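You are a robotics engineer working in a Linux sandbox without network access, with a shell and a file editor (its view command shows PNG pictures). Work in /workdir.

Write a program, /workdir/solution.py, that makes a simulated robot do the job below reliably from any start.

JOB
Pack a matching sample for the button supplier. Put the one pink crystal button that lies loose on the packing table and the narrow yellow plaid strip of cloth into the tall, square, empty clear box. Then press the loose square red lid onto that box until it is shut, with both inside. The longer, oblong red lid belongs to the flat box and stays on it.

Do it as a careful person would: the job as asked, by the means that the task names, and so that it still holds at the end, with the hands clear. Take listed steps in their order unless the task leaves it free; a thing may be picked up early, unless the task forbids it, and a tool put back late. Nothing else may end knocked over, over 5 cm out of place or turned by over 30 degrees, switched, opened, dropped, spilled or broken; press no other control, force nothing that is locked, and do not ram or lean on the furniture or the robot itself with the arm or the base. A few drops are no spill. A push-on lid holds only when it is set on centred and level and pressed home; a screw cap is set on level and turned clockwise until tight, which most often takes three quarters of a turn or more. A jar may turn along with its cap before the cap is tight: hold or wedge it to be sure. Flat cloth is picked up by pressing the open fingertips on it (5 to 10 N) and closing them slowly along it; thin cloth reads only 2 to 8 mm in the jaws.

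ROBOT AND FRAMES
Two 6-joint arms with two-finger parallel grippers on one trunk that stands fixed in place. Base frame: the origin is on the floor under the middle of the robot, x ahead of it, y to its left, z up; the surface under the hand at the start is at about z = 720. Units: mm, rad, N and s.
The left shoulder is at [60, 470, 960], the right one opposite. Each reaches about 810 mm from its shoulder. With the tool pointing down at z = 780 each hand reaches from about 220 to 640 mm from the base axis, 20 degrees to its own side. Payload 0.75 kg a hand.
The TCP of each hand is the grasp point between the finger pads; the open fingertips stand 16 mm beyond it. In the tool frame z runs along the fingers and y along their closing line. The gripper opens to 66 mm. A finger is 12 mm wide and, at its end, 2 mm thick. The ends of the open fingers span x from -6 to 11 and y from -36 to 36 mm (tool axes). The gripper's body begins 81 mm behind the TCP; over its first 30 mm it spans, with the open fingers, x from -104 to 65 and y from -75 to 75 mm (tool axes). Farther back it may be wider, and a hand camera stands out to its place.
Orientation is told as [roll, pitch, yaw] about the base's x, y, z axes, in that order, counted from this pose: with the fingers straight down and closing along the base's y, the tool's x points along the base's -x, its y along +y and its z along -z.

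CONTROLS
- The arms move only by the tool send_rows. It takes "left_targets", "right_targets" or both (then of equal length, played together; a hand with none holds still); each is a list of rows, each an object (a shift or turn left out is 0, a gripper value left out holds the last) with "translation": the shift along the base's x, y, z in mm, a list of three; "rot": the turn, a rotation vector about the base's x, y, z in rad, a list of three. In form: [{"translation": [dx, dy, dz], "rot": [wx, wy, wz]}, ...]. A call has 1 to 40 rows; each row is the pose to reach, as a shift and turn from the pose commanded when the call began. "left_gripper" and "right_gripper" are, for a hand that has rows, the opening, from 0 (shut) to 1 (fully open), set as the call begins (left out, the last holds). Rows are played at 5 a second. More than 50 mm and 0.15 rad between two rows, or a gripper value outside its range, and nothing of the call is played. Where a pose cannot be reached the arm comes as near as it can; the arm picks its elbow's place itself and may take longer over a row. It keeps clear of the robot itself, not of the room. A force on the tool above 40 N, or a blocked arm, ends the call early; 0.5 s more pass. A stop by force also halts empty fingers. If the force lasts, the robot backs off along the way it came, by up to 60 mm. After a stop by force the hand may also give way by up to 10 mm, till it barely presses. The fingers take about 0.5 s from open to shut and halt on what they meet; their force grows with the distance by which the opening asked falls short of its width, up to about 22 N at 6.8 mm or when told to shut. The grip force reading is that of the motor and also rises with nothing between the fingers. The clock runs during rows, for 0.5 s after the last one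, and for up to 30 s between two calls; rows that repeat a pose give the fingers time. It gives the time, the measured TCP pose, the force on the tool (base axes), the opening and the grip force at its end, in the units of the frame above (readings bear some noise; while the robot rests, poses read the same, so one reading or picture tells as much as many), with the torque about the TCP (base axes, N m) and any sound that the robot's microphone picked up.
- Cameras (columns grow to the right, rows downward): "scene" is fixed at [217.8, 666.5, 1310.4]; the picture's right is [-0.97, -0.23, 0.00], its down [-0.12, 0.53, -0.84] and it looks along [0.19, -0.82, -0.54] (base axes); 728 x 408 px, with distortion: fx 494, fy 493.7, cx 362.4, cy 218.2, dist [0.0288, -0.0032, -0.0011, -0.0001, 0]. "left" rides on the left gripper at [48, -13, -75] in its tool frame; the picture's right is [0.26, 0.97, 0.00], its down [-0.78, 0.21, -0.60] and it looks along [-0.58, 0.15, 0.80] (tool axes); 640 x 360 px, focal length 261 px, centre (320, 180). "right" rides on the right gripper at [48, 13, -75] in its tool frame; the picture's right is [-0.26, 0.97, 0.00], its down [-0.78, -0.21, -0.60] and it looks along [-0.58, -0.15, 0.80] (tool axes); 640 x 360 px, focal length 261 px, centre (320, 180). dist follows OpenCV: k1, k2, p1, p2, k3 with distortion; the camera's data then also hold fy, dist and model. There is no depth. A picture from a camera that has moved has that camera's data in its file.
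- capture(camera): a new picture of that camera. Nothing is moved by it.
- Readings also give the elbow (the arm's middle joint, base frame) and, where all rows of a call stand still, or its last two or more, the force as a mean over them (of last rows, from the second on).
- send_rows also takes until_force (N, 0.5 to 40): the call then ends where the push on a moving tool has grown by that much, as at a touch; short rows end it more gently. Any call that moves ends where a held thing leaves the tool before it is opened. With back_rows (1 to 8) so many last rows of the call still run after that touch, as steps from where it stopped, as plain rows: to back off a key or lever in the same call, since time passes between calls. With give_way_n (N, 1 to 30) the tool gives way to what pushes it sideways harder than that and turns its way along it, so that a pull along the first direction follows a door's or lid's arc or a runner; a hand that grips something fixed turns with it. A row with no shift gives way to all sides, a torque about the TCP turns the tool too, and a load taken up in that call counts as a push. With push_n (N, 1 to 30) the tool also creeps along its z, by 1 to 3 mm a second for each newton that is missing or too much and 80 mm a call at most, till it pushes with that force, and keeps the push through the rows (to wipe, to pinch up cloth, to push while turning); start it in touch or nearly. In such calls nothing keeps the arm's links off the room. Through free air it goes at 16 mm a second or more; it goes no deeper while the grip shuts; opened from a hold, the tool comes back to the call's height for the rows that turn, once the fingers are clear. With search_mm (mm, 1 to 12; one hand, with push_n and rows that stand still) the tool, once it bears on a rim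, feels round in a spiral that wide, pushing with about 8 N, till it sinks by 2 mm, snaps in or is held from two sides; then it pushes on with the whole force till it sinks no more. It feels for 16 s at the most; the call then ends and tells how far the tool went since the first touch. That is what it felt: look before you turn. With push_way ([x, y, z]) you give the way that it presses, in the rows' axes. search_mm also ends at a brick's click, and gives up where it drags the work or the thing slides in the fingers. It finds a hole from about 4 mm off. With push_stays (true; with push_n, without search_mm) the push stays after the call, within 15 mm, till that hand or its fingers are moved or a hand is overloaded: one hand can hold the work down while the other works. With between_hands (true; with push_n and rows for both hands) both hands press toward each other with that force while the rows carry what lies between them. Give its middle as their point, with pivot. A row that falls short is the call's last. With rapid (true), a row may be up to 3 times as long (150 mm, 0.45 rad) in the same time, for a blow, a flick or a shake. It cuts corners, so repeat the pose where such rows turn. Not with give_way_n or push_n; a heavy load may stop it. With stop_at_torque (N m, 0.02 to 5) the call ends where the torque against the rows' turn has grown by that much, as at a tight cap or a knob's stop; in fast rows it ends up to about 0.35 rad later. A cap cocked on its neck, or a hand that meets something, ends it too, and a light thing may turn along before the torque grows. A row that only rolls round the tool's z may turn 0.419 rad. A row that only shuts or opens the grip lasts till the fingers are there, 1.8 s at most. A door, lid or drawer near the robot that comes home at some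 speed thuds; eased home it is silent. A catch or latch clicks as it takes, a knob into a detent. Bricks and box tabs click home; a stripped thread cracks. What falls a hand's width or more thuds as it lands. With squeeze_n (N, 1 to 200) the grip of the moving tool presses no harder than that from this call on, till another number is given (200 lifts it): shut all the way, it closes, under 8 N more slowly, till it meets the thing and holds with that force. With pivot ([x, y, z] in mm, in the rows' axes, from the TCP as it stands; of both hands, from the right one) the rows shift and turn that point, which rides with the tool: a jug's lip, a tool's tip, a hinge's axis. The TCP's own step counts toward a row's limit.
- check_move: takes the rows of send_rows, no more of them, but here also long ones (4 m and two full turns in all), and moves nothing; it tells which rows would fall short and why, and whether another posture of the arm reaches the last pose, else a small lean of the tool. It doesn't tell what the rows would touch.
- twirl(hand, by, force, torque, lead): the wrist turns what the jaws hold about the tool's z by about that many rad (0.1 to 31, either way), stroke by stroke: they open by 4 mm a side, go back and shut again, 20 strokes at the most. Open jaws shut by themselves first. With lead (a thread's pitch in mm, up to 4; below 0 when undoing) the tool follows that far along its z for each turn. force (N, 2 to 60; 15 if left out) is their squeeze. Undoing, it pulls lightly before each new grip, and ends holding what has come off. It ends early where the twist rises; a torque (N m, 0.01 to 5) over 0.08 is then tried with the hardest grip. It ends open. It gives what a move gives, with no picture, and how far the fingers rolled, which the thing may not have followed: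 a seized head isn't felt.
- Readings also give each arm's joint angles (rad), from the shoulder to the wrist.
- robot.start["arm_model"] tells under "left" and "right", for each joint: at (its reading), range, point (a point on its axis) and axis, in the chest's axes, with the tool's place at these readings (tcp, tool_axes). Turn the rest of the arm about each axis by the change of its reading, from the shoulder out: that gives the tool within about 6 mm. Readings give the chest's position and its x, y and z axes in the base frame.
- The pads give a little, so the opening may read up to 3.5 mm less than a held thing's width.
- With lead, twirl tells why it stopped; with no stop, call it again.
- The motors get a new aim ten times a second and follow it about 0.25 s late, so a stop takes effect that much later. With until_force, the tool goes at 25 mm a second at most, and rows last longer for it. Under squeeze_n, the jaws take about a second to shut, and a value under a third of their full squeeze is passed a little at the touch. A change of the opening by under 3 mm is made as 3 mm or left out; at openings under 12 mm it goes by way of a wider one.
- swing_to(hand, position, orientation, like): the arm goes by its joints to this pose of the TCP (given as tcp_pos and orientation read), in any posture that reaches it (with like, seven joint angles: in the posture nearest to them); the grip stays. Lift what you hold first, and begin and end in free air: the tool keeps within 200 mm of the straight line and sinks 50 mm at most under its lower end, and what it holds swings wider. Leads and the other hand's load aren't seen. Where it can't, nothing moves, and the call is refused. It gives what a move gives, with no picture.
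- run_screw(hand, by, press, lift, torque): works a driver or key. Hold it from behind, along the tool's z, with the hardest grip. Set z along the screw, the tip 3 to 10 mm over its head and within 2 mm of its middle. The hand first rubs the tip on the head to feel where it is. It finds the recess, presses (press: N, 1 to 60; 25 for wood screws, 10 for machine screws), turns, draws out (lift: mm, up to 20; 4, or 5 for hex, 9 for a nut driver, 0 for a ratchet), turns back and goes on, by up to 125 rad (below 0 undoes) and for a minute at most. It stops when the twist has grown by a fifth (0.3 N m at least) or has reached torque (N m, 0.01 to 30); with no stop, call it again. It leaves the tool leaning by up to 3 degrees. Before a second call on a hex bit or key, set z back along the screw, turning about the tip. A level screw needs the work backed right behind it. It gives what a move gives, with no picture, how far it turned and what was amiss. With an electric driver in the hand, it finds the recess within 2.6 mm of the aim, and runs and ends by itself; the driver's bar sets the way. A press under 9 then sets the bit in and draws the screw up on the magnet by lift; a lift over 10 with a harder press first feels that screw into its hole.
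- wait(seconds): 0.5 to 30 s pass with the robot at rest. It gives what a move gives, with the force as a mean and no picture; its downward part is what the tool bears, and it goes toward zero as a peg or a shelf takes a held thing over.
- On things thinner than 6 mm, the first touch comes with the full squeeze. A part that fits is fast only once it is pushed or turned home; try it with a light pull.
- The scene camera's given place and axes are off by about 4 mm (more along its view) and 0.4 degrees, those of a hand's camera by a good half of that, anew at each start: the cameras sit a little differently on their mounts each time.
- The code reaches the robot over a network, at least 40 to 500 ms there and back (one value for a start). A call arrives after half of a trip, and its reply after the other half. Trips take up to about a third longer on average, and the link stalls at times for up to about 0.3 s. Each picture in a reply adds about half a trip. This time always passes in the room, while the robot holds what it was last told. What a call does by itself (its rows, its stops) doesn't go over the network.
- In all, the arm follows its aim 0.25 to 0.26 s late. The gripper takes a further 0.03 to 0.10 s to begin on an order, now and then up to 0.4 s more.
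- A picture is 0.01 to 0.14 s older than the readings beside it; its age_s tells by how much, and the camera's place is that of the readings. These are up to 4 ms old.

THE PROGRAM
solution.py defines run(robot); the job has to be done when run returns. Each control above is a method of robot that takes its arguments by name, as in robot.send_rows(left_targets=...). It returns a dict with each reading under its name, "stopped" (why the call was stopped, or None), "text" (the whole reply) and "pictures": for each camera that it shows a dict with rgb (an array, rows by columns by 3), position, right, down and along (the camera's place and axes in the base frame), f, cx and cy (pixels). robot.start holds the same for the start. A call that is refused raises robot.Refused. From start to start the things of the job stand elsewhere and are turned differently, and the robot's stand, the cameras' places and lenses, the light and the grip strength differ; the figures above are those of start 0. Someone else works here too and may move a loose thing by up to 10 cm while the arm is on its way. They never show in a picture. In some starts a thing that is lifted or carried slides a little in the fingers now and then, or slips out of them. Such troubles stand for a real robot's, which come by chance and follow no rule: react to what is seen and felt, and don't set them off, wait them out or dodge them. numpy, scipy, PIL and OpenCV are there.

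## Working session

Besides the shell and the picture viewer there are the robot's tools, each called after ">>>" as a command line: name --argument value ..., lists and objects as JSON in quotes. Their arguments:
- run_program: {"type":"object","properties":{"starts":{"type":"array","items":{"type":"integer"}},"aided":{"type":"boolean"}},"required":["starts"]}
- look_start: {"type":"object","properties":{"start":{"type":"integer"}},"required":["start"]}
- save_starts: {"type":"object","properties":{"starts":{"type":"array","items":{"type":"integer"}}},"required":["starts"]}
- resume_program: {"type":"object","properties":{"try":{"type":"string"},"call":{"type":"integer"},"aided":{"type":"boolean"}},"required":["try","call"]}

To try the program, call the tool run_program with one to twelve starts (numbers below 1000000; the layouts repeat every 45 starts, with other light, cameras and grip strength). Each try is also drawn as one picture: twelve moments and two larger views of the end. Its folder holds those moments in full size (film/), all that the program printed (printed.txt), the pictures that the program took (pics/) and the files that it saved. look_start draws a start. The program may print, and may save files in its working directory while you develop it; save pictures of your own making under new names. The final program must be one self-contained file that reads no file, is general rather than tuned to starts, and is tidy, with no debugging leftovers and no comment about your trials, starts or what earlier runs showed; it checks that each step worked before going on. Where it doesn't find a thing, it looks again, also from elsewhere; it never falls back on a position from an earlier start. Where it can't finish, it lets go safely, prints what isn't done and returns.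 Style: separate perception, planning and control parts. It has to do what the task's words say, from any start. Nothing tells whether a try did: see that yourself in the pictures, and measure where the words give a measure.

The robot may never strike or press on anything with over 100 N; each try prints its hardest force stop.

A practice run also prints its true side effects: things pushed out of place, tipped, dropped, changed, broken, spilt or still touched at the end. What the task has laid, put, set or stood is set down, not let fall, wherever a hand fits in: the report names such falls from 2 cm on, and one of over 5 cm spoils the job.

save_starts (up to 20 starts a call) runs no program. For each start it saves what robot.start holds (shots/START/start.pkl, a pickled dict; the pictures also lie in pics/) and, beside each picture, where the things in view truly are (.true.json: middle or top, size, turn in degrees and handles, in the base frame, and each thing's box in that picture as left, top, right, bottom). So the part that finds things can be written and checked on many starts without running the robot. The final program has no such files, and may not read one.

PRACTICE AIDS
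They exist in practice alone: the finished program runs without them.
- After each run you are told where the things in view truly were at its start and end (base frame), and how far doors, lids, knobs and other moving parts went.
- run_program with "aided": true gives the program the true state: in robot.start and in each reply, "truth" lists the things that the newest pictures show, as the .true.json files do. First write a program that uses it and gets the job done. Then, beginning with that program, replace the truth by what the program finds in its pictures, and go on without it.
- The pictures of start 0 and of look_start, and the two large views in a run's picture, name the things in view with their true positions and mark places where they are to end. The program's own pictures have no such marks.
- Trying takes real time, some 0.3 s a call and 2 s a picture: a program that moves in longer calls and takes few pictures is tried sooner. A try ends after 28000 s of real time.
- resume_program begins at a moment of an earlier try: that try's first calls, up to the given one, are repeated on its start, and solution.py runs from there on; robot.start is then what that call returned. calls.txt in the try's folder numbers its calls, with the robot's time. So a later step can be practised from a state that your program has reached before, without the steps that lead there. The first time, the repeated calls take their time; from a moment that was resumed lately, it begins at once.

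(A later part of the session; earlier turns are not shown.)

```bash
cd /workdir && cat src/a_base.py && cat src/c_plan.py
```

```text
"""Pack the loose pink button and the plaid strip into the tall clear box and press its lid shut.

Perception fits the outlines of known shapes in the pictures and feeds them to one filter, which
estimates where the things are and how far the joint readings and the cameras are off.  Planning
chooses hand poses and sliding paths from these estimates.  Control moves the soft arms to true
poses.  The job strings the steps together and checks each of them.

Lengths are in mm and angles in rad.  A pose is a 4 x 4 matrix; a hand's pose is that of the point
between its fingertips, with the tool's axes.
"""
from collections import namedtuple
from functools import partial
from itertools import islice, product

import cv2
import numpy as np
from scipy.spatial.transform import Rotation

SIDES = ("left", "right")
TABLE = 720.0
WORK_AREA = ((150.0, 730.0), (-330.0, 470.0))
BOX_HEIGHT = 93.0
BOX_WALL = 55.0
LID_RIM = 55.0
LID_SKIRT = 61.0
LID_RECESS = 5.0
LID_TAB = 31.0
LID_SEAT = 92.5
DEGREE = np.pi / 180


class Trouble(Exception):
    """A step cannot be finished."""


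# ======================================================================================
# Geometry
# ======================================================================================

def shift(x=0.0, y=0.0, z=0.0):
    pose = np.eye(4)
    pose[:3, 3] = x, y, z
    return pose


def turn(x=0.0, y=0.0, z=0.0):
    """The pose that turns by a rotation vector."""
    pose = np.eye(4)
    pose[:3, :3] = cv2.Rodrigues(np.array([x, y, z], float))[0]
    return pose


def from_twist(twist):
    return shift(*twist[:3]) @ turn(*twist[3:])


def to_twist(pose):
    return np.r_[pose[:3, 3], Rotation.from_matrix(pose[:3, :3]).as_rotvec()]


def invert(pose):
    inverse = np.eye(4)
    inverse[:3, :3] = pose[:3, :3].T
    inverse[:3, 3] = -pose[:3, 3] @ pose[:3, :3]
    return inverse


def transform(pose, points):
    return np.asarray(points, float) @ pose[:3, :3].T + pose[:3, 3]


def adjoint(pose):
    """Carries a twist from the pose's own frame to its parent frame."""
    rotation = pose[:3, :3]
    return np.block([[rotation, np.cross(pose[:3, 3], rotation.T).T], [np.zeros((3, 3)), rotation]])


def from_axes(axes, position):
    """The pose with these three axes, made exactly square."""
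    left, _, right = np.linalg.svd(np.array(axes, float).T)
    pose = shift(*position)
    pose[:3, :3] = left @ right
    return pose


def upright(x, y, z, yaw=0.0):
    return shift(x, y, z) @ turn(z=yaw)


def placed_at(pose, position):
    moved = pose.copy()
    moved[:3, 3] = position
    return moved


def yaw_of(pose):
    return np.arctan2(pose[1, 0], pose[0, 0])


def tilt_of(pose):
    return np.arccos(np.clip(pose[2, 2], -1, 1))


def step_between(start, end):
    """Shift and rotation vector from one pose to another, in base axes."""
    return np.r_[end[:3, 3] - start[:3, 3], to_twist(end @ invert(start))[3:]]


def blend(start, end, share):
    step = step_between(start, end) * share
    return placed_at(turn(*step[3:]) @ start, start[:3, 3] + step[:3])


def flat_distance(a, b):
    return float(np.hypot(*(a[:2, 3] - b[:2, 3])))


def wrap(angle, period=2 * np.pi):
    return (angle + period / 2) % period - period / 2


DOWN = turn(y=np.pi)
FINGERTIP = shift(5.5, 0.0, 16.0)


class Kinematics:
    """The chain of one arm, from its six joint angles to the fingertips."""

    JOINTS = [0, 1, 3, 4, 5, 6]
    WRIST = np.array([-5.5, 0.0, -216.0])

    def __init__(self, start, side):
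        model, chest = start["arm_model"][side], np.array(start["chest position"])
        self.zero = np.array(model["at"])[self.JOINTS]
        self.limits = np.array(model["range"])[self.JOINTS].T
        self.points = np.array(model["point"])[self.JOINTS] + chest
        self.axes = np.array(model["axis"])[self.JOINTS]
        self.axes /= np.linalg.norm(self.axes, axis=1, keepdims=True)
        self.home = from_axes(model["tool_axes"], model["tcp"] + chest) @ FINGERTIP
        self.shoulder = self.points[1]

    def chain(self, joints):
        """The hand's pose and, column by column, each joint's twist in the base frame."""
        pose, points, axes = np.eye(4), [], []
        for angle, point, axis in zip(joints - self.zero, self.points, self.axes):
            points.append(transform(pose, point))
            axes.append(pose[:3, :3] @ axis)
            link = turn(*(axis * angle))
            link[:3, 3] = point - link[:3, :3] @ point
            pose = pose @ link
        return pose @ self.home, np.c_[np.cross(points, axes), axes].T

    def hand(self, joints):
        return self.chain(joints)[0]

    def solve(self, goal, joints):
        """Joint angles for a pose, near the given ones; None if there are none."""
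        weights = np.repeat([1.0, 200.0], 3)
        for _ in range(40):
            pose, twists = self.chain(joints)
            error = step_between(pose, goal) * weights
            if np.abs(error).max() < 0.02:
                return joints
            slope = adjoint(shift(*-pose[:3, 3])) @ twists * weights[:, None]
            step = np.linalg.solve(slope.T @ slope + 25 * np.eye(6), slope.T @ error)
            joints = joints + step * min(1.0, 0.4 / np.abs(step).max())
        return None

    def posture(self, goal):
        """Joint angles for a pose with the elbow up and the forearm unrolled unless the hand is level; or None."""
        bearing = self.bearing(transform(goal, self.WRIST))
        ahead = self.bearing(transform(self.home, self.WRIST))
        waist = self.zero[0] + (bearing - ahead) * np.sign(self.axes[0, 2])
        level = goal[2, 2] > -0.4
        joints = np.array([waist, 0.3, 1.5, 0.0, 1.2, 0.0])
        pose, twists = self.chain(joints)
        joints[3] = 1.8 * level * np.sign(np.cross(pose[:3, 2], goal[:3, 2]) @ twists[3:, 3])
        pose, twists = self.chain(joints)
        across = (invert(pose) @ goal)[:2, :2]
        roll = np.arctan2(across[1, 0] - across[0, 1], across[0, 0] + across[1, 1])
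        joints[5] = roll * np.sign(twists[3:, 5] @ pose[:3, 2])
        joints = self.solve(goal, joints)
        if joints is None:
            return None
        joints[5] = wrap(joints[5])
        inside = (joints > self.limits[0] + 0.15) & (joints < self.limits[1] - 0.15)
        return joints if inside.all() and abs(joints[3]) < 1.3 + 1.2 * level and joints[4] > 0.25 else None

    def stretch(self, pose):
        """How far the wrist is from the shoulder."""
        return float(np.linalg.norm(transform(pose, self.WRIST) - self.shoulder))

    def bearing(self, point):
        return np.arctan2(point[1] - self.shoulder[1], point[0] - self.shoulder[0])

    def range_to(self, points):
        return np.linalg.norm(points[..., :2] - self.shoulder[:2], axis=-1)


# ======================================================================================
# Planning
# ======================================================================================

Prism = namedtuple("Prism", "pose half_x half_y radius top")
PLATFORM = Prism(shift(-328), 500, 900, 1, 835)
LONGEST_STRETCH = 577.0
TRAVEL_HEIGHT = TABLE + 135
HANDY_PLACE = (320.0, 0.0)
AIM = np.array([0.0, -0.27, 0.963])


def outline_distance(prism, points):
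    """How far points lie outside a prism's outline, seen from above."""
    local = np.abs(transform(invert(prism.pose), points)[..., :2])
    beyond = local - [prism.half_x - prism.radius, prism.half_y - prism.radius]
    return np.linalg.norm(np.maximum(beyond, 0), axis=-1) + np.minimum(beyond.max(axis=-1), 0) - prism.radius


def hand_points(opening):
    """Points on the fingers, the rail and the cameras, in the hand's frame."""
    sections = ((0, -5, 5, 2), (-16, -10, 9, 8), (-40, -19, 17, 15), (-66, -30, 26, 25), (-96, -26, 20, 26))
    points = [(x, sign * (opening / 2 + y), z) for z, back, front, thick in sections
              for x, y, sign in product((back, front), (0, thick), (1, -1))]
    points += product((-35, 25), (-76, -38, 0, 38, 76), (-96, -116))
    points += product((40, 62), (-25, 0, 25), (-89, -110))
    points += product((-116, -90, -60), (-22, 22), (-113, -156))
    return np.array(points, float)


def hand_pose(position, yaw, lean=0.0, toward=0.0):
    """Fingers down and turned by yaw, then leant so that they point a little toward a bearing."""
    return shift(*position) @ turn(lean * np.sin(toward), -lean * np.cos(toward)) @ turn(z=yaw) @ DOWN


def backed_off(pose, distance):
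    return pose @ shift(z=-distance)


def edge_grip(edge, flip, out, height, lean=0.0, along=0.0):
    """The hand astride one of the four edges of a square thing, in that thing's frame."""
    return turn(z=edge * np.pi / 2) @ shift(along, out, height) @ turn(y=-lean) @ turn(z=flip * np.pi) @ DOWN


def room_needed(grasp, opening):
    """Points, low enough to meet the box, that the hand passes on its way into a grasp."""
    points = np.vstack([transform(backed_off(grasp, back), hand_points(opening)) for back in (0, 45)])
    return points[points[:, 2] < TABLE + BOX_HEIGHT + 7]


def box_prism(box):
    return Prism(box, 62, 62, 27, TABLE + BOX_HEIGHT + 8)


class Planner:
    """Chooses hand poses and the box's path from the estimates; it moves nothing."""

    def __init__(self, chains, world):
        self.chains, self.world = chains, world

    def obstacles(self, *names):
        sizes = {"box": (60, 60, 26, BOX_HEIGHT), "lid": (63, 63, 28, 17), "oblong lid": (86, 50, 29, 10)}
        prisms = []
        for name in names or sizes:
            if self.world.knows(name) and not self.world.holder[name]:
                pose, (*outline, height) = self.world.pose(name), sizes[name]
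                prisms.append(Prism(upright(*pose[:3, 3], yaw_of(pose)), *outline, pose[2, 3] + height))
        return prisms

    def clearance(self, pose, opening, obstacles):
        points = transform(pose, hand_points(opening))
        return min(np.maximum(outline_distance(prism, points), points[:, 2] - prism.top).min()
                   for prism in [PLATFORM, *obstacles])

    def may_fit(self, side, pose, opening, obstacles, margin):
        return 200 < self.chains[side].stretch(pose) < LONGEST_STRETCH and self.clearance(pose, opening, obstacles) > margin

    def fits(self, side, pose, opening=66, obstacles=(), margin=5):
        return self.may_fit(side, pose, opening, obstacles, margin) and self.chains[side].posture(pose) is not None

    def nearer_side(self, point):
        return min(SIDES, key=lambda side: self.chains[side].range_to(point))

    def parking(self, side):
        return hand_pose([290, 400 if side == "left" else -400, 1000], 0.0)

    def waiting(self, side, height):
        """Where a laden hand keeps out of the other one's way: low over the table."""
        point = [320, 300 if side == "left" else -220, height]
        return hand_pose(point, self.chains[side].bearing(point))

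    def eased(self, side, pose):
        """The pose, leant outward as little as brings it into reach."""
        bearing = self.chains[side].bearing(pose[:3, 3])
        for lean in np.arange(0, 50, 4) * DEGREE:
            leant = placed_at(turn(lean * np.sin(bearing), -lean * np.cos(bearing)) @ pose, pose[:3, 3])
            if self.chains[side].stretch(leant) < LONGEST_STRETCH:
                break
        return leant

    def aimed(self, side, target, distance, attitude):
        """The hand, in this attitude, placed so that its camera sees a point clear of the fingers."""
        mount = self.world.pose(side)
        return placed_at(attitude, target - attitude[:3, :3] @ transform(mount, AIM * distance))

    def viewpoint(self, side, target, distance=300, roll=0.0, sway=0.0):
        """A reachable pose from which the hand's camera looks down on a point, or None."""
        bearing = self.chains[side].bearing(target)
        for lean, share, farther in product(np.arange(0, 50, 8) * DEGREE, (1, 0.6, 0), (0, 50)):
            attitude = turn(sway * np.cos(bearing), sway * np.sin(bearing)) @ hand_pose(
                [0, 0, 0], bearing + share * roll, lean, bearing)
            pose = self.aimed(side, target, distance + farther, attitude)
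            if pose[2, 3] > TRAVEL_HEIGHT - 10 and self.fits(side, pose, 66, self.obstacles(), 25):
                return pose
        return None

    def lookout(self, side, box):
        """A viewpoint on the box that leaves the other hand room to work over it, or None."""
        target = box[:3, 3] + [0, 0, 75]
        inward = -np.sign(self.chains[side].shoulder[1]) * np.pi / 2
        room = [Prism(box, 185, 185, 185, 2000)]
        for distance, lean, share in product((390, 440, 490), np.array([24, 32, 40]) * DEGREE, (0.3, 0.7, 1, 0)):
            toward = inward + share * (self.chains[side].bearing(target) - inward)
            pose = self.aimed(side, target, distance, hand_pose([0, 0, 0], toward, lean, toward))
            if pose[2, 3] > TRAVEL_HEIGHT and self.fits(side, pose, 66, room, 5):
                return pose
        return None

    def _first_grasp(self, options, opening):
        """Of (cost, side, pose) options at the table, the cheapest; at need one that the box is in the way of."""
        rooms = (self.obstacles(), 14), (self.obstacles(), 8), (self.obstacles("lid", "oblong lid"), 6)
        for (obstacles, margin), (_, side, pose) in product(rooms, sorted(options, key=lambda option: option[0])):
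            if all(self.fits(side, backed_off(pose, back), opening, obstacles, margin) for back in (0, 45)):
                return side, pose
        return None, None

    def _leans(self, side, point):
        """(lean, bearing) pairs: upright, or leant outward, toward the robot or away from the box."""
        bearings = [self.chains[side].bearing(point), np.pi]
        if self.world.knows("box"):
            bearings.append(np.arctan2(*(self.world.pose("box")[:2, 3] - point[:2])[::-1]))
        return [(0.0, 0.0), *product(np.array([10, 18, 26, 34, 42]) * DEGREE, bearings)]

    def button_grasp(self, button, strip, opening):
        options = []
        for side in SIDES:
            bearing = self.chains[side].bearing(button)
            for (lean, toward), yaw in product(self._leans(side, button), np.arange(-12, 12) * 15 * DEGREE):
                pose = hand_pose(button, yaw, lean, toward)
                if abs(pose[2, 1]) > 0.06:
                    continue
                pose = pose @ shift(x=np.clip(7 * pose[2, 0], -3, 3))
                pose[2, 3] = TABLE + 5 * abs(pose[2, 0])
                cost = lean / DEGREE + 4 * abs(wrap(yaw - bearing)) + 0.05 * self.chains[side].range_to(button)
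                if strip is not None:
                    local = np.abs(transform(invert(pose), strip.points))
                    cost += 2 * np.sum((local[:, 0] < 7) & (local[:, 1] < opening / 2 + 5))
                options.append((cost, side, pose))
        return self._first_grasp(options, opening)

    def strip_grasp(self, strip, opening):
        """Both fingertips on the cloth, closing along it, where it will hang shortest."""
        half = len(strip.depth) // 2
        spots = strip.points[:, :2] - strip.middle[:2] + half
        hang = np.linalg.norm(spots[:, None] - spots, axis=2).max(axis=1)
        steps = np.linspace(-1, 1, 9)[:, None] * (opening / 2 + 2)
        options = []
        for yaw in np.arange(-24, 24) * 7.5 * DEGREE:
            lines = spots[:, None] + steps * [-np.sin(yaw), np.cos(yaw)]
            depth = np.minimum(sample(strip.depth, lines[..., ::-1]), 6)
            merit = depth.min(axis=1) + depth.mean(axis=1) - 0.15 * hang
            spot = strip.points[np.argmax(merit)]
            for side, lean in product(SIDES, np.array([0, 10, -10, 20, -20, 32, -32]) * DEGREE):
                pose = hand_pose([*spot[:2], TABLE + 5 * abs(np.sin(lean))], yaw, lean, yaw)
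                roll = wrap(yaw - self.chains[side].bearing(spot))
                cost = -8 * merit.max() + abs(lean) / DEGREE + 3 * abs(roll) + 0.05 * self.chains[side].range_to(spot)
                options.append((cost, side, pose))
        return self._first_grasp(options, opening)

    def release_pose(self, side, box, hand, height):
        """The upright hand inside the box, turned as little as may be from how it is, or None."""
        bearing = self.chains[side].bearing(box[:3, 3])
        wanted = bearing + np.clip(wrap(yaw_of(hand @ invert(DOWN)) - bearing), -1.2, 1.2)
        yaws = yaw_of(box) + np.arange(8) * np.pi / 4
        for yaw in sorted(yaws, key=lambda yaw: abs(wrap(yaw - wanted))):
            pose = hand_pose([*box[:2, 3], TABLE + height], yaw)
            if self.fits(side, pose, 36, self.obstacles("lid", "oblong lid")):
                return pose
        return None

    def box_route(self, box, cost, obstacles, loose):
        """Poses along a free path to the spot of least cost; cost(x, y) is infinite where unfit."""
        cells = np.stack(np.meshgrid(np.arange(240, 730, 5.0), np.arange(-220, 330, 5.0), indexing="ij"), axis=-1)
        cells = np.concatenate([cells, np.zeros_like(cells[..., :1])], axis=-1)
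        attitude = turn(z=yaw_of(box))
        rim = transform(attitude, rounded_ring(62, 62, 27, 0))[::2]
        room = np.full(cells.shape[:2], 500.0)
        for prism in obstacles:
            room = np.minimum(room, outline_distance(prism, cells[..., None, :] + rim).min(axis=-1))
        space = room.copy()
        if len(loose):
            gaps = outline_distance(box_prism(attitude), loose - cells[..., None, :]).min(axis=-1)
            room, space = np.minimum(room, gaps + 5), np.minimum(space, gaps - 25)

        def least_room(starts, ends):
            lines = starts[:, None] + np.linspace(0, 1, 40)[:, None] * (ends - starts)[:, None]
            return sample(room, (lines[..., 1::-1] - cells[0, 0, 1::-1]) / 5).min(axis=1)

        start = box[None, :3, 3] * [1, 1, 0]
        needed = min(10.0, least_room(start, start)[0] - 1)
        spots = cells.reshape(-1, 3)
        costs = cost(spots) + 8 * np.maximum(14 - space.ravel(), 0) + np.where(room.ravel() > 2, 0, np.inf)
        corners = np.vstack([start, cells[::5, ::5].reshape(-1, 3)])
        corners = corners[least_room(np.broadcast_to(start, corners.shape), corners) > needed]
        for index in np.argsort(costs)[:300]:
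            goal = spots[index]
            free = corners[least_room(corners, np.broadcast_to(goal, corners.shape)) > min(needed, room.flat[index] - 1)]
            if np.isfinite(costs[index]) and len(free):
                corner = free[np.argmin(np.linalg.norm(free - start, axis=1) * 1.01 + np.linalg.norm(free - goal, axis=1))]
                legs = [np.linspace(a, b, int(np.linalg.norm(b - a) / 12) + 2)[1:] for a, b in ((start[0], corner), (corner, goal))]
                return [placed_at(box, [x, y, TABLE]) for x, y, _ in np.vstack([start, *legs])]
        return None

    def slide_grip(self, route, height, opening, obstacles):
        """The arm and edge grip that slide the box farthest along a route, and the part they cover."""
        travelled = np.cumsum([0] + [flat_distance(a, b) for a, b in zip(route, route[1:])])
        styles = [(lean * DEGREE, 0) for lean in (0, 18, -18, 28, -28, 36, -36)]
        styles += [(sign * 45 * DEGREE, -sign * along) for sign, along in product((1, -1), (0, 15))]
        options = []
        for side, edge, flip, (lean, along) in product(SIDES, range(4), range(2), styles):
            grip = edge_grip(edge, flip, BOX_WALL, height(lean), lean, along)
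            count = 0
            while count < len(route) and self.may_fit(side, route[count] @ grip, opening, obstacles, 8):
                count += 1
            if count > 1:
                stretch = max(self.chains[side].stretch(route[k] @ grip) for k in (0, count - 1))
                merit = travelled[count - 1] + 40 * (count == len(route)) - 30 * lean ** 2 - 0.2 * max(stretch - 540, 0)
                options.append((merit - 2 * (flip != (lean < 0)), side, grip, count))
        for _, side, grip, count in sorted(options, key=lambda option: -option[0]):
            ends = [backed_off(route[k] @ grip, back) for k, back in product((0, count - 1), (0, 45))]
            postures = [self.chains[side].posture(pose) for pose in ends]
            if all(joints is not None for joints in postures) and np.ptp([joints[5] for joints in postures]) < 2:
                return side, grip, route[:count]
        return None, None, None

    def lid_path(self, side, box, lid_in_hand, hand):
        """Hand poses that hook the tilted lid over a corner of the box, draw it across and level it."""
        to_hand = invert(lid_in_hand)
        bearing = self.chains[side].bearing(box[:3, 3])
        options = []
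        for quarter, corner in product(range(4), product((1, -1), repeat=2)):
            low = np.array([*corner, 0]) / np.sqrt(2)
            if low @ to_hand[:3, 3] < 15:
                continue
            frame = box @ turn(z=quarter * np.pi / 2)
            stages = ((13, 132, 11), (13, 107, 11), (-9, 107, 11), (-13, 101, 6), (-17, 95, 1), (-19, 91, 0))
            lids = [frame @ shift(*(low * out + [0, 0, z])) @ turn(*np.cross([0, 0, tilt * DEGREE], low))
                    for out, z, tilt in stages]
            outward = -(frame[:3, :3] @ low)[:2] @ [np.cos(bearing), np.sin(bearing)]
            stretch = self.chains[side].stretch(lids[-1] @ to_hand)
            swing = np.linalg.norm(step_between(hand, lids[0] @ to_hand)[3:])
            options.append((0.02 * max(stretch - 520, 0) - outward + 0.15 * min(swing, 1), [lid @ to_hand for lid in lids]))
        for _, poses in sorted(options, key=lambda option: option[0]):
            if all(self.fits(side, poses[k], 22) for k in (0, 1, -1)):
                return poses
        return None

    def lid_grip(self, lid, box, opening):
        """The hand and rim grip that suit the lid as it lies and, if may be, also serve to set it on."""
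        around = self.obstacles("oblong lid", "box")
        under = [prism for prism in around if outline_distance(prism, lid[:3, 3]) < 0 and prism.top > lid[2, 3] - 30]
        for lean in np.array([0, 18, 30, 42]) * DEGREE:
            options = []
            for side, edge, flip, sign in product(SIDES, range(4), range(2), {lean, -lean}):
                grip = edge_grip(edge, flip, LID_RIM, LID_RECESS + 5 * np.sin(lean), sign)
                grasp = lid @ grip
                if (grasp[2, 2] < -0.62 and transform(grasp, hand_points(opening))[:, 2].min() > TABLE + 3
                        and all(self.fits(side, backed_off(grasp, back), opening, around, -1) for back in (0, 45))):
                    pressed = transform(lid, grip[:3, 3] * 0.8)
                    cost = min([max(outline_distance(prism, pressed), -10) for prism in under], default=0)
                    cost += 3 * max(8 - self.clearance(grasp, opening, around), 0) * (not under)
                    path = self.lid_path(side, box, invert(grip), grasp)
                    roll = 100 if path is None else self.chains[side].posture(path[0])[5] - self.chains[side].posture(grasp)[5]
                    options.append((cost + abs(roll) + 0.05 * self.chains[side].stretch(grasp), side, grip))
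            if options:
                return min(options, key=lambda option: option[0])[1:]
        return None, None

    def offering(self, side):
        """The level hand, midway between the arms, that holds the lid out to the other one."""
        inward = -np.sign(self.chains[side].shoulder[1]) * np.pi / 2
        return hand_pose([390, 0, TABLE + 280], 0.0, np.pi / 2, inward)

    def taking_grip(self, lid_in_giver):
        """The rim grip that faces the giving hand across the lid, in the lid's frame."""
        giver = invert(lid_in_giver)
        facing = giver @ turn(x=np.pi)
        grips = [edge_grip(edge, flip, LID_RIM, LID_RECESS) for edge, flip in product(range(4), range(2))]
        return min(grips, key=lambda grip: np.linalg.norm(step_between(facing, grip) * np.repeat([1, 100], 3)))

    def off_the_way(self, points):
        """How far points lie from the line between the box and the place that both hands reach best."""
        way = np.linspace(self.world.pose("box")[:2, 3], HANDY_PLACE, 20)
        return np.linalg.norm(way - points[:, None, :2], axis=2).min()

    def free_spot(self, side, hand, load, loose):
        """A hand pose that sets a load, given in the hand's frame, on the bare table and out of the box's way."""
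        options, rim = [], rounded_ring(62, 62, 28, 0)
        for x, y, quarter in product(np.arange(250, 520, 15), np.arange(-240, 320, 20), range(-1, 3)):
            spot = upright(x, y, TABLE, yaw_of(hand @ load) + quarter * np.pi / 2)
            room = min(outline_distance(prism, transform(spot, rim)).min() for prism in [PLATFORM, *self.obstacles()])
            if room > 12 and (y > -160 or x < 380) and np.all(np.linalg.norm(loose - spot[:3, 3], axis=1) > 70):
                pose, aside = spot @ invert(load), min(self.off_the_way(spot[None, :3, 3]), 210)
                options.append((flat_distance(pose, hand) + 40 * abs(quarter) - 4 * min(room, 35) - 2 * aside, side, pose))
        return self._first_grasp(options, 33)[1]
```

```bash
cd /workdir && cat src/d_act.py && sed -n 1,260p src/e_job.py
```

```text
# ======================================================================================
# Control
# ======================================================================================

class Mishap(Trouble):
    """Something went wrong that another try may put right."""


class OutOfReach(Mishap):
    """A move was not begun because the arm cannot make it."""


class Link:
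    """The line to the robot: keeps the newest readings and what has been heard."""

    def __init__(self, robot):
        self.robot, self.reading, self.heard = robot, robot.start, ""
        self.white = {camera: table_white(data["rgb"]) for camera, data in robot.start["pictures"].items()}

    def dazzled(self, camera):
        """Whether a camera burns the table out, so that it can hardly make out clear things."""
        return self.white[camera].min() > 250

    def joints(self):
        return {side: np.array(self.reading[side + "_joint angles"])[Kinematics.JOINTS] for side in SIDES}

    def send(self, side, rows, opening):
        """Plays rows; returns why they did not all run, or None."""
        order = {side + "_targets": rows}
        if opening is not None:
            order[side + "_gripper"] = min(opening / 66, 1.0)
        try:
            self.reading = self.robot.send_rows(**order)
        except self.robot.Refused as refusal:
            raise Mishap(f"a move was refused: {refusal}")
        self.heard += str(self.reading.get("heard") or "")
        return self.reading["stopped"] or ("out of reach" if "out of reach" in self.reading["text"] else None)

    def picture(self, camera):
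        data = self.robot.capture(camera=camera)["pictures"][camera]
        return Picture(camera, data, self.joints(), self.white[camera])


class Arm:
    """Moves one hand to true poses, leading each joint by its sag and by its friction."""

    def __init__(self, side, link, chain, world):
        self.side, self.link, self.chain, self.world = side, link, chain, world
        self.command = self.aim = self._joints()
        self.direction = np.zeros(6)
        self.sag = -self._lead(self.command)

    def _lead(self, joints):
        """What a command must add for friction and for the arm's weight, which both grow with the reach."""
        reach = self.chain.range_to(transform(self.chain.hand(joints), self.chain.WRIST)) / 1000
        friction = np.array([0.15, 0.1 + 2.2 * reach, 0.35, 0.15, 0.25, 0.2])
        return (self.direction * friction - [0, 3.3 * reach, 0, 0, 0, 0]) * DEGREE

    def _joints(self):
        return self.link.joints()[self.side]

    def pose(self):
        return self.chain.hand(self._joints() + self.world.offsets(self.side))

    def aimed_pose(self):
        """Where the hand would be if it touched nothing."""
        return self.chain.hand(self.aim + self.world.offsets(self.side))

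    def opening(self):
        return self.link.reading[self.side + "_opening"]

    def upward_force(self):
        return self.link.reading[self.side + "_force"][2]

    def _leg(self, start, goal, pace):
        """True joint angles along a straight line of the fingertips."""
        end = self.chain.posture(goal)
        if end is None:
            end = self.chain.solve(goal, start)
        if end is None or self.chain.stretch(goal) > 597 or np.any(np.clip(end, *self.chain.limits) != end):
            raise OutOfReach(f"the {self.side} hand cannot reach where it should go")
        first, swing = self.chain.hand(start), np.abs(end - start).max()
        count = int(max(np.linalg.norm(goal[:3, 3] - first[:3, 3]) / pace, swing / min(0.13, pace / 130))) + 1
        for share in np.arange(1, count + 1) / count:
            between, pose = start + share * (end - start), blend(first, goal, share)
            if abs(end - start)[3:].max() > 1.2:
                pose = placed_at(self.chain.hand(between), pose[:3, 3])
            joints = self.chain.solve(pose, between) if self.chain.stretch(pose) < 597 else None
            yield between if joints is None else joints

    def _play(self, commands, opening):
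        poses = [self.chain.hand(self.command) @ invert(FINGERTIP)]
        reached = []
        for command in commands + commands[-1:]:
            last, pose = poses[-1], self.chain.hand(command) @ invert(FINGERTIP)
            step = step_between(last, pose)
            count = int(max(np.linalg.norm(step[:3]) / 48, np.linalg.norm(step[3:]) / 0.145)) + 1
            poses += [blend(last, pose, (k + 1) / count) for k in range(count)]
            reached += [command] * count
        for first in range(0, len(reached), 40):
            steps = [step_between(poses[first], pose) for pose in poses[first + 1:first + 41]]
            rows = [{"translation": step[:3].tolist(), "rot": step[3:].tolist()} for step in steps]
            stop = self.link.send(self.side, rows, opening)
            if stop:
                self.aim, self.direction = self._joints(), np.zeros(6)
                self.command = self.aim + self.sag + self._lead(self.aim)
                raise Mishap(f"the {self.side} hand was stopped: {stop}")
        self.command = commands[-1]

    def move(self, *goals, pace=35, opening=None, touching=False):
        """Goes through the poses at pace mm a row; returns the last one's miss, in base axes."""
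        offsets = self.world.offsets(self.side)
        path = [(self.aim if touching else self._joints()) + offsets]
        for goal in goals:
            path += self._leg(path[-1], goal, pace)
        commands, anchor = [], path[0]
        for joints in path[1:]:
            moved = np.abs(joints - anchor) > 0.06 * DEGREE
            self.direction = np.where(moved, np.sign(joints - anchor), self.direction)
            anchor = np.where(moved, joints, anchor)
            commands.append(joints - offsets + self.sag + self._lead(joints))
        self._play(commands, opening)
        self.aim = path[-1] - offsets
        if not touching:
            self.aim = self._joints()
            self.sag = self.command - self.aim - self._lead(path[-1])
        return self.pose()[:3, 3] - goals[-1][:3, 3]

    def grip(self, opening):
        self._play([self.command], opening)
        return self.opening()

    def pinch(self):
        """Shuts the fingers on an edge in two steps, so that they do not strike it; returns the opening."""
        self.grip(17)
        return self.grip(0)

    def approach(self, goal, stops, pace=12):
        """Comes in along the fingers, halting at these distances to learn the joints' lag."""
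        for back in stops:
            miss = self.move(backed_off(goal, back), pace=min(pace, max(4, back / 2)))
            if miss[2] > 8:
                raise Mishap(f"the {self.side} hand met something on its way down")

    def touch_down(self, goal, force, deepest=24, normal=(0, 0, 1)):
        """Lowers the fingertips step by step until they press on a surface near a pose; False if they never do."""
        free, push = np.clip(self.upward_force(), 3, 8), 0.0
        for height in np.arange(6, -deepest, -2):
            command, lighter = self.command, min(push, force)
            lag = self.move(shift(*np.multiply(height, normal)) @ goal, pace=4, touching=True) @ normal
            push = self.upward_force() - free
            if push > force and lag > 1.2 or push > force + 8:
                if push > force + 3:
                    self._play([command + (self.command - command) * (force + 1 - lighter) / (push - lighter)], None)
                return True
        return False

    def withdraw(self, distance=45, pace=8):
        """Draws the hand back along its fingers, or straight up where that is out of reach."""
        pose = self.pose()
        goal = backed_off(pose, distance)
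        self.move(goal if self.chain.stretch(goal) < 595 else shift(z=distance) @ pose, pace=pace)


# ======================================================================================
# The job
# ======================================================================================

Load = namedtuple("Load", "name least most carry_height")
BUTTON = Load("button", 9.0, 15.5, TABLE + 135)
STRIP = Load("strip", 0.6, 9.0, TABLE + 175)
LID = Load("lid", 8.0, 14.0, TABLE + 135)
UPTURNED_LID = Load("lid", 1.2, 8.0, TABLE + 135)
NO_POINTS = np.empty((0, 3))
TRIES = 5
PACKING_RANGE = 560.0
LID_RANGE = 565.0


def other_side(side):
    return SIDES[1 - SIDES.index(side)]


class Job:
    def __init__(self, robot):
        self.link = Link(robot)
        self.chains = {side: Kinematics(robot.start, side) for side in SIDES}
        self.world = World(robot.start, self.chains, self.link.joints())
        self.planner = Planner(self.chains, self.world)
        self.arms = {side: Arm(side, self.link, self.chains[side], self.world) for side in SIDES}
        self.parked, self.calibrated = set(), set()
        self.loose = {"button": None, "strip": None}
        self.packed, self.shut = set(), False
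        self.held, self.let_go_at = None, {}
        self.box_home, self.troubles = None, []

    # ---- moving about

    def travel(self, side, goal, height=TRAVEL_HEIGHT, **options):
        """Rises above everything, crosses over and comes down to a pose."""
        arm, waypoints = self.arms[side], []
        here = arm.pose()
        self.parked.discard(side)
        if flat_distance(here, goal) > 25 or np.linalg.norm(step_between(here, goal)[3:]) > 0.3:
            for pose in (here, goal):
                if pose[2, 3] < height - 8:
                    above = backed_off(pose, min((height - pose[2, 3]) / -pose[2, 2], 60) * (pose[0, 3] < 270))
                    waypoints.append(self.planner.eased(side, placed_at(above, [*above[:2, 3], height])))
        if waypoints and goal[2, 3] < height - 20:
            arm.move(*waypoints, **options)
            waypoints = []
        return arm.move(*waypoints, goal, **options)

    def park(self, side):
        if self.holding(side):
            height = self.held[1].carry_height
            self.travel(side, self.planner.waiting(side, height), height, pace=18)
        elif side not in self.parked:
            self.travel(side, self.planner.parking(side), pace=45, opening=66)
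            self.parked.add(side)

    def park_both(self):
        for side in SIDES:
            self.park(side)

    def holding(self, side):
        return self.held is not None and self.held[0] == side

    def make_way(self, side):
        """Parks the other arm."""
        self.park(other_side(side))

    # ---- looking

    def observe(self, camera, unobstructed=False):
        """Takes a picture and refines everything that shows in it; returns it and the names seen."""
        picture = self.link.picture(camera)
        if unobstructed:
            picture.take_dark_as_background()
        self.world.begin(picture)
        seen = {name for name in SHAPES if self.world.track(picture, name)}
        if seen:
            seen |= {name for name in set(SHAPES) - seen if self.world.track(picture, name)}
        return picture, seen

    def look_at(self, side, target, distance=300, roll=0.0, sway=0.0):
        side = other_side(side) if self.holding(side) else side
        pose = self.planner.viewpoint(side, target, distance, roll, sway)
        if pose is None:
            return None, set()
        self.make_way(side)
        try:
            self.travel(side, pose, opening=66)
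        except OutOfReach:
            return None, set()
        return self.observe(side)

    def eye_for_box(self, side):
        """This hand, unless only the other one's camera can make out the open box."""
        swap = self.link.dazzled(side) and not self.link.dazzled(other_side(side)) and not self.shut
        return other_side(side) if swap and self.held is None else side

    def overview(self):
        self.park_both()
        picture = self.link.picture("scene")
        self.world.begin(picture)
        return picture

    def search(self, side, guess, from_overview):
        """Hand pictures in which to seek a thing: at a guess, where the overview suggests, then all over."""
        def views():
            if guess is not None:
                yield side, guess, 300, 0.0
                yield side, guess, 380, 0.7
                yield other_side(side), guess, 340, 0.0
            for point in from_overview(self.overview())[:2]:
                yield self.planner.nearer_side(point) if side not in self.calibrated else side, point, 340, 0.0
            for x, y in product((450, 300, 580), (60, -120, 240)):
                point = np.array([x, y, TABLE + 30.0])
                yield self.planner.nearer_side(point), point, 400, 0.0

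        for hand, point, distance, roll in views():
            picture, seen = self.look_at(hand, point, distance, roll)
            if picture is not None:
                yield picture, seen

    def middle_of(self, name):
        return transform(self.world.pose(name), SHAPES[name].hull.mean(axis=0) * (0.75 if name == "box" else 1))

    def locate(self, name, side):
        """Measures the lid or the box with a hand's camera, searching if it is not where expected."""
        def suggestions(picture):
            if name == "lid":
                return find_red(picture, self.world.camera(picture))
            return [pose[:3, 3] + [0, 0, 45] for pose in self.world.candidates(picture, name)]

        guess = self.middle_of(name) if self.world.knows(name) else self.let_go_at.get(name)
        for picture, seen in self.search(side, guess, suggestions):
            if name in seen:
                return
            saved = self.world.snapshot()
            if self.world.find(picture, name) and (name != "lid" or self.confirm_lid(picture.camera)):
                return
            self.world.restore(saved)
            self.world.lid_may_lean |= name == "lid" and bool(self.calibrated)
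        raise Trouble(f"the {name} was not found")

    def confirm_lid(self, side):
        """Whether a newly found lid also shows from two other sides."""
        sightings = 0
        for distance, roll, sway in ((290, -0.7, 0.35), (290, 0.7, -0.35), (340, 0.0, 0.0)):
            if sightings < 2:
                self.world.settle_lid()
                sightings += "lid" in self.look_at(side, self.middle_of("lid"), distance, roll, sway)[1]
        return sightings == 2

    def calibrate(self, side, name):
        """Views a thing from several sides, which shows how far this arm's readings are off."""
        self.locate(name, side)
        for roll, sway, distance in ((-1.3, 0, 270), (0, 0.35, 260), (1.3, 0, 270), (0.3, -0.35, 330)):
            self.look_at(side, self.middle_of(name), distance, roll, sway)
        self.calibrated.add(side)

    def box_pose(self):
        """The box as last measured; once it is shut, its lid shows that best."""
        box = self.world.pose("box")
        if self.shut:
            lid = self.world.pose("lid")
            return upright(*lid[:2, 3], TABLE, yaw_of(box) + wrap(yaw_of(lid) - yaw_of(box), np.pi / 2))
        return upright(*box[:2, 3], TABLE, yaw_of(box))

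    def box_mark(self):
        """The shape by which the box is measured."""
        return "lid" if self.shut else "box"

    def expect_box(self, box):
        """After a touch the box, with its lid if shut, is known only roughly."""
        self.world.put("box", box, 5, 0.3, 0.1, 3)
        if self.shut:
            self.world.put("lid", box @ shift(z=LID_SEAT - 1), 5, 1, 0.5, 3)

    def locate_box(self, side=None):
        side = self.eye_for_box(side or self.planner.nearer_side(self.middle_of("box")))
        self.locate(self.box_mark(), side)
        return self.box_pose()

    def watch_box(self, side):
        """Sets a hand where its camera sees the box, and measures the box from there."""
        for _ in range(2):
            pose = self.planner.lookout(side, self.box_pose())
            if pose is None:
                break
            self.travel(side, pose, opening=66)
            if self.sees_box(side):
                return self.box_pose()
            self.locate_box(side)
        raise Mishap("the box cannot be watched")

    def sees_box(self, side):
        return self.shows_box(*self.observe(side))

    def shows_box(self, picture, seen):
        """False if the box should show in a picture and does not."""
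        return "box" in seen or self.world.find(picture, "box") or self.link.dazzled(picture.camera)

    def sight(self, name, picture):
        """Looks for the button or the strip in a picture; returns its middle, or None."""
        camera = self.world.camera(picture)
        if name == "button":
            found = find_button(picture, camera, self.loose[name] if self.is_in_box(name) else None)
        else:
            found = find_strip(picture, camera)
        if found is None:
            return None
        self.loose[name] = found
        return self.place_of(name)

    def place_of(self, name):
        found = self.loose[name]
        return found.middle if isinstance(found, Strip) else found

    def seek(self, name):
        def suggestions(picture):
            middle = self.sight(name, picture)
            return [] if middle is None else [middle]

        guess = self.place_of(name)
        side = "left" if guess is None else self.planner.nearer_side(guess)
        for picture, _ in self.search(side, guess, suggestions):
            if self.sight(name, picture) is not None:
                return
        raise Trouble(f"the {name} was not found")

    def points_of(self, name):
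        found = self.loose[name]
        return NO_POINTS if found is None else found.points[::4] if name == "strip" else found[None]

    def loose_points(self, but=None):
        """Points on what is still to be packed."""
        return np.vstack([NO_POINTS, *(self.points_of(name) for name in set(self.loose) - self.packed - {but})])

    def is_in_box(self, name):
        points = self.points_of(name)
        if not len(points) or not self.world.knows("box"):
            return False
        return np.mean(outline_distance(box_prism(self.box_pose()), points) < -5) > 0.95

    def survey(self):
        picture = self.overview()
        if self.box_home is None and self.world.find(picture, "box"):
            self.box_home = self.box_pose()
        for name in self.loose:
            self.sight(name, picture)
        self.calibrate("right", "lid")
        self.calibrate("left", "lid")
        self.calibrate(self.eye_for_box("left"), "box")
        self.locate_box("right")
        if self.box_home is None or flat_distance(self.box_home, self.box_pose()) < 20:
            self.box_home = self.box_pose()
        for name in self.loose:
            self.seek(name)

    def hover(self, side, grasp, name):
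        """Brings the open hand above a grasp on the lid or the box, and makes sure that this has not moved."""
```

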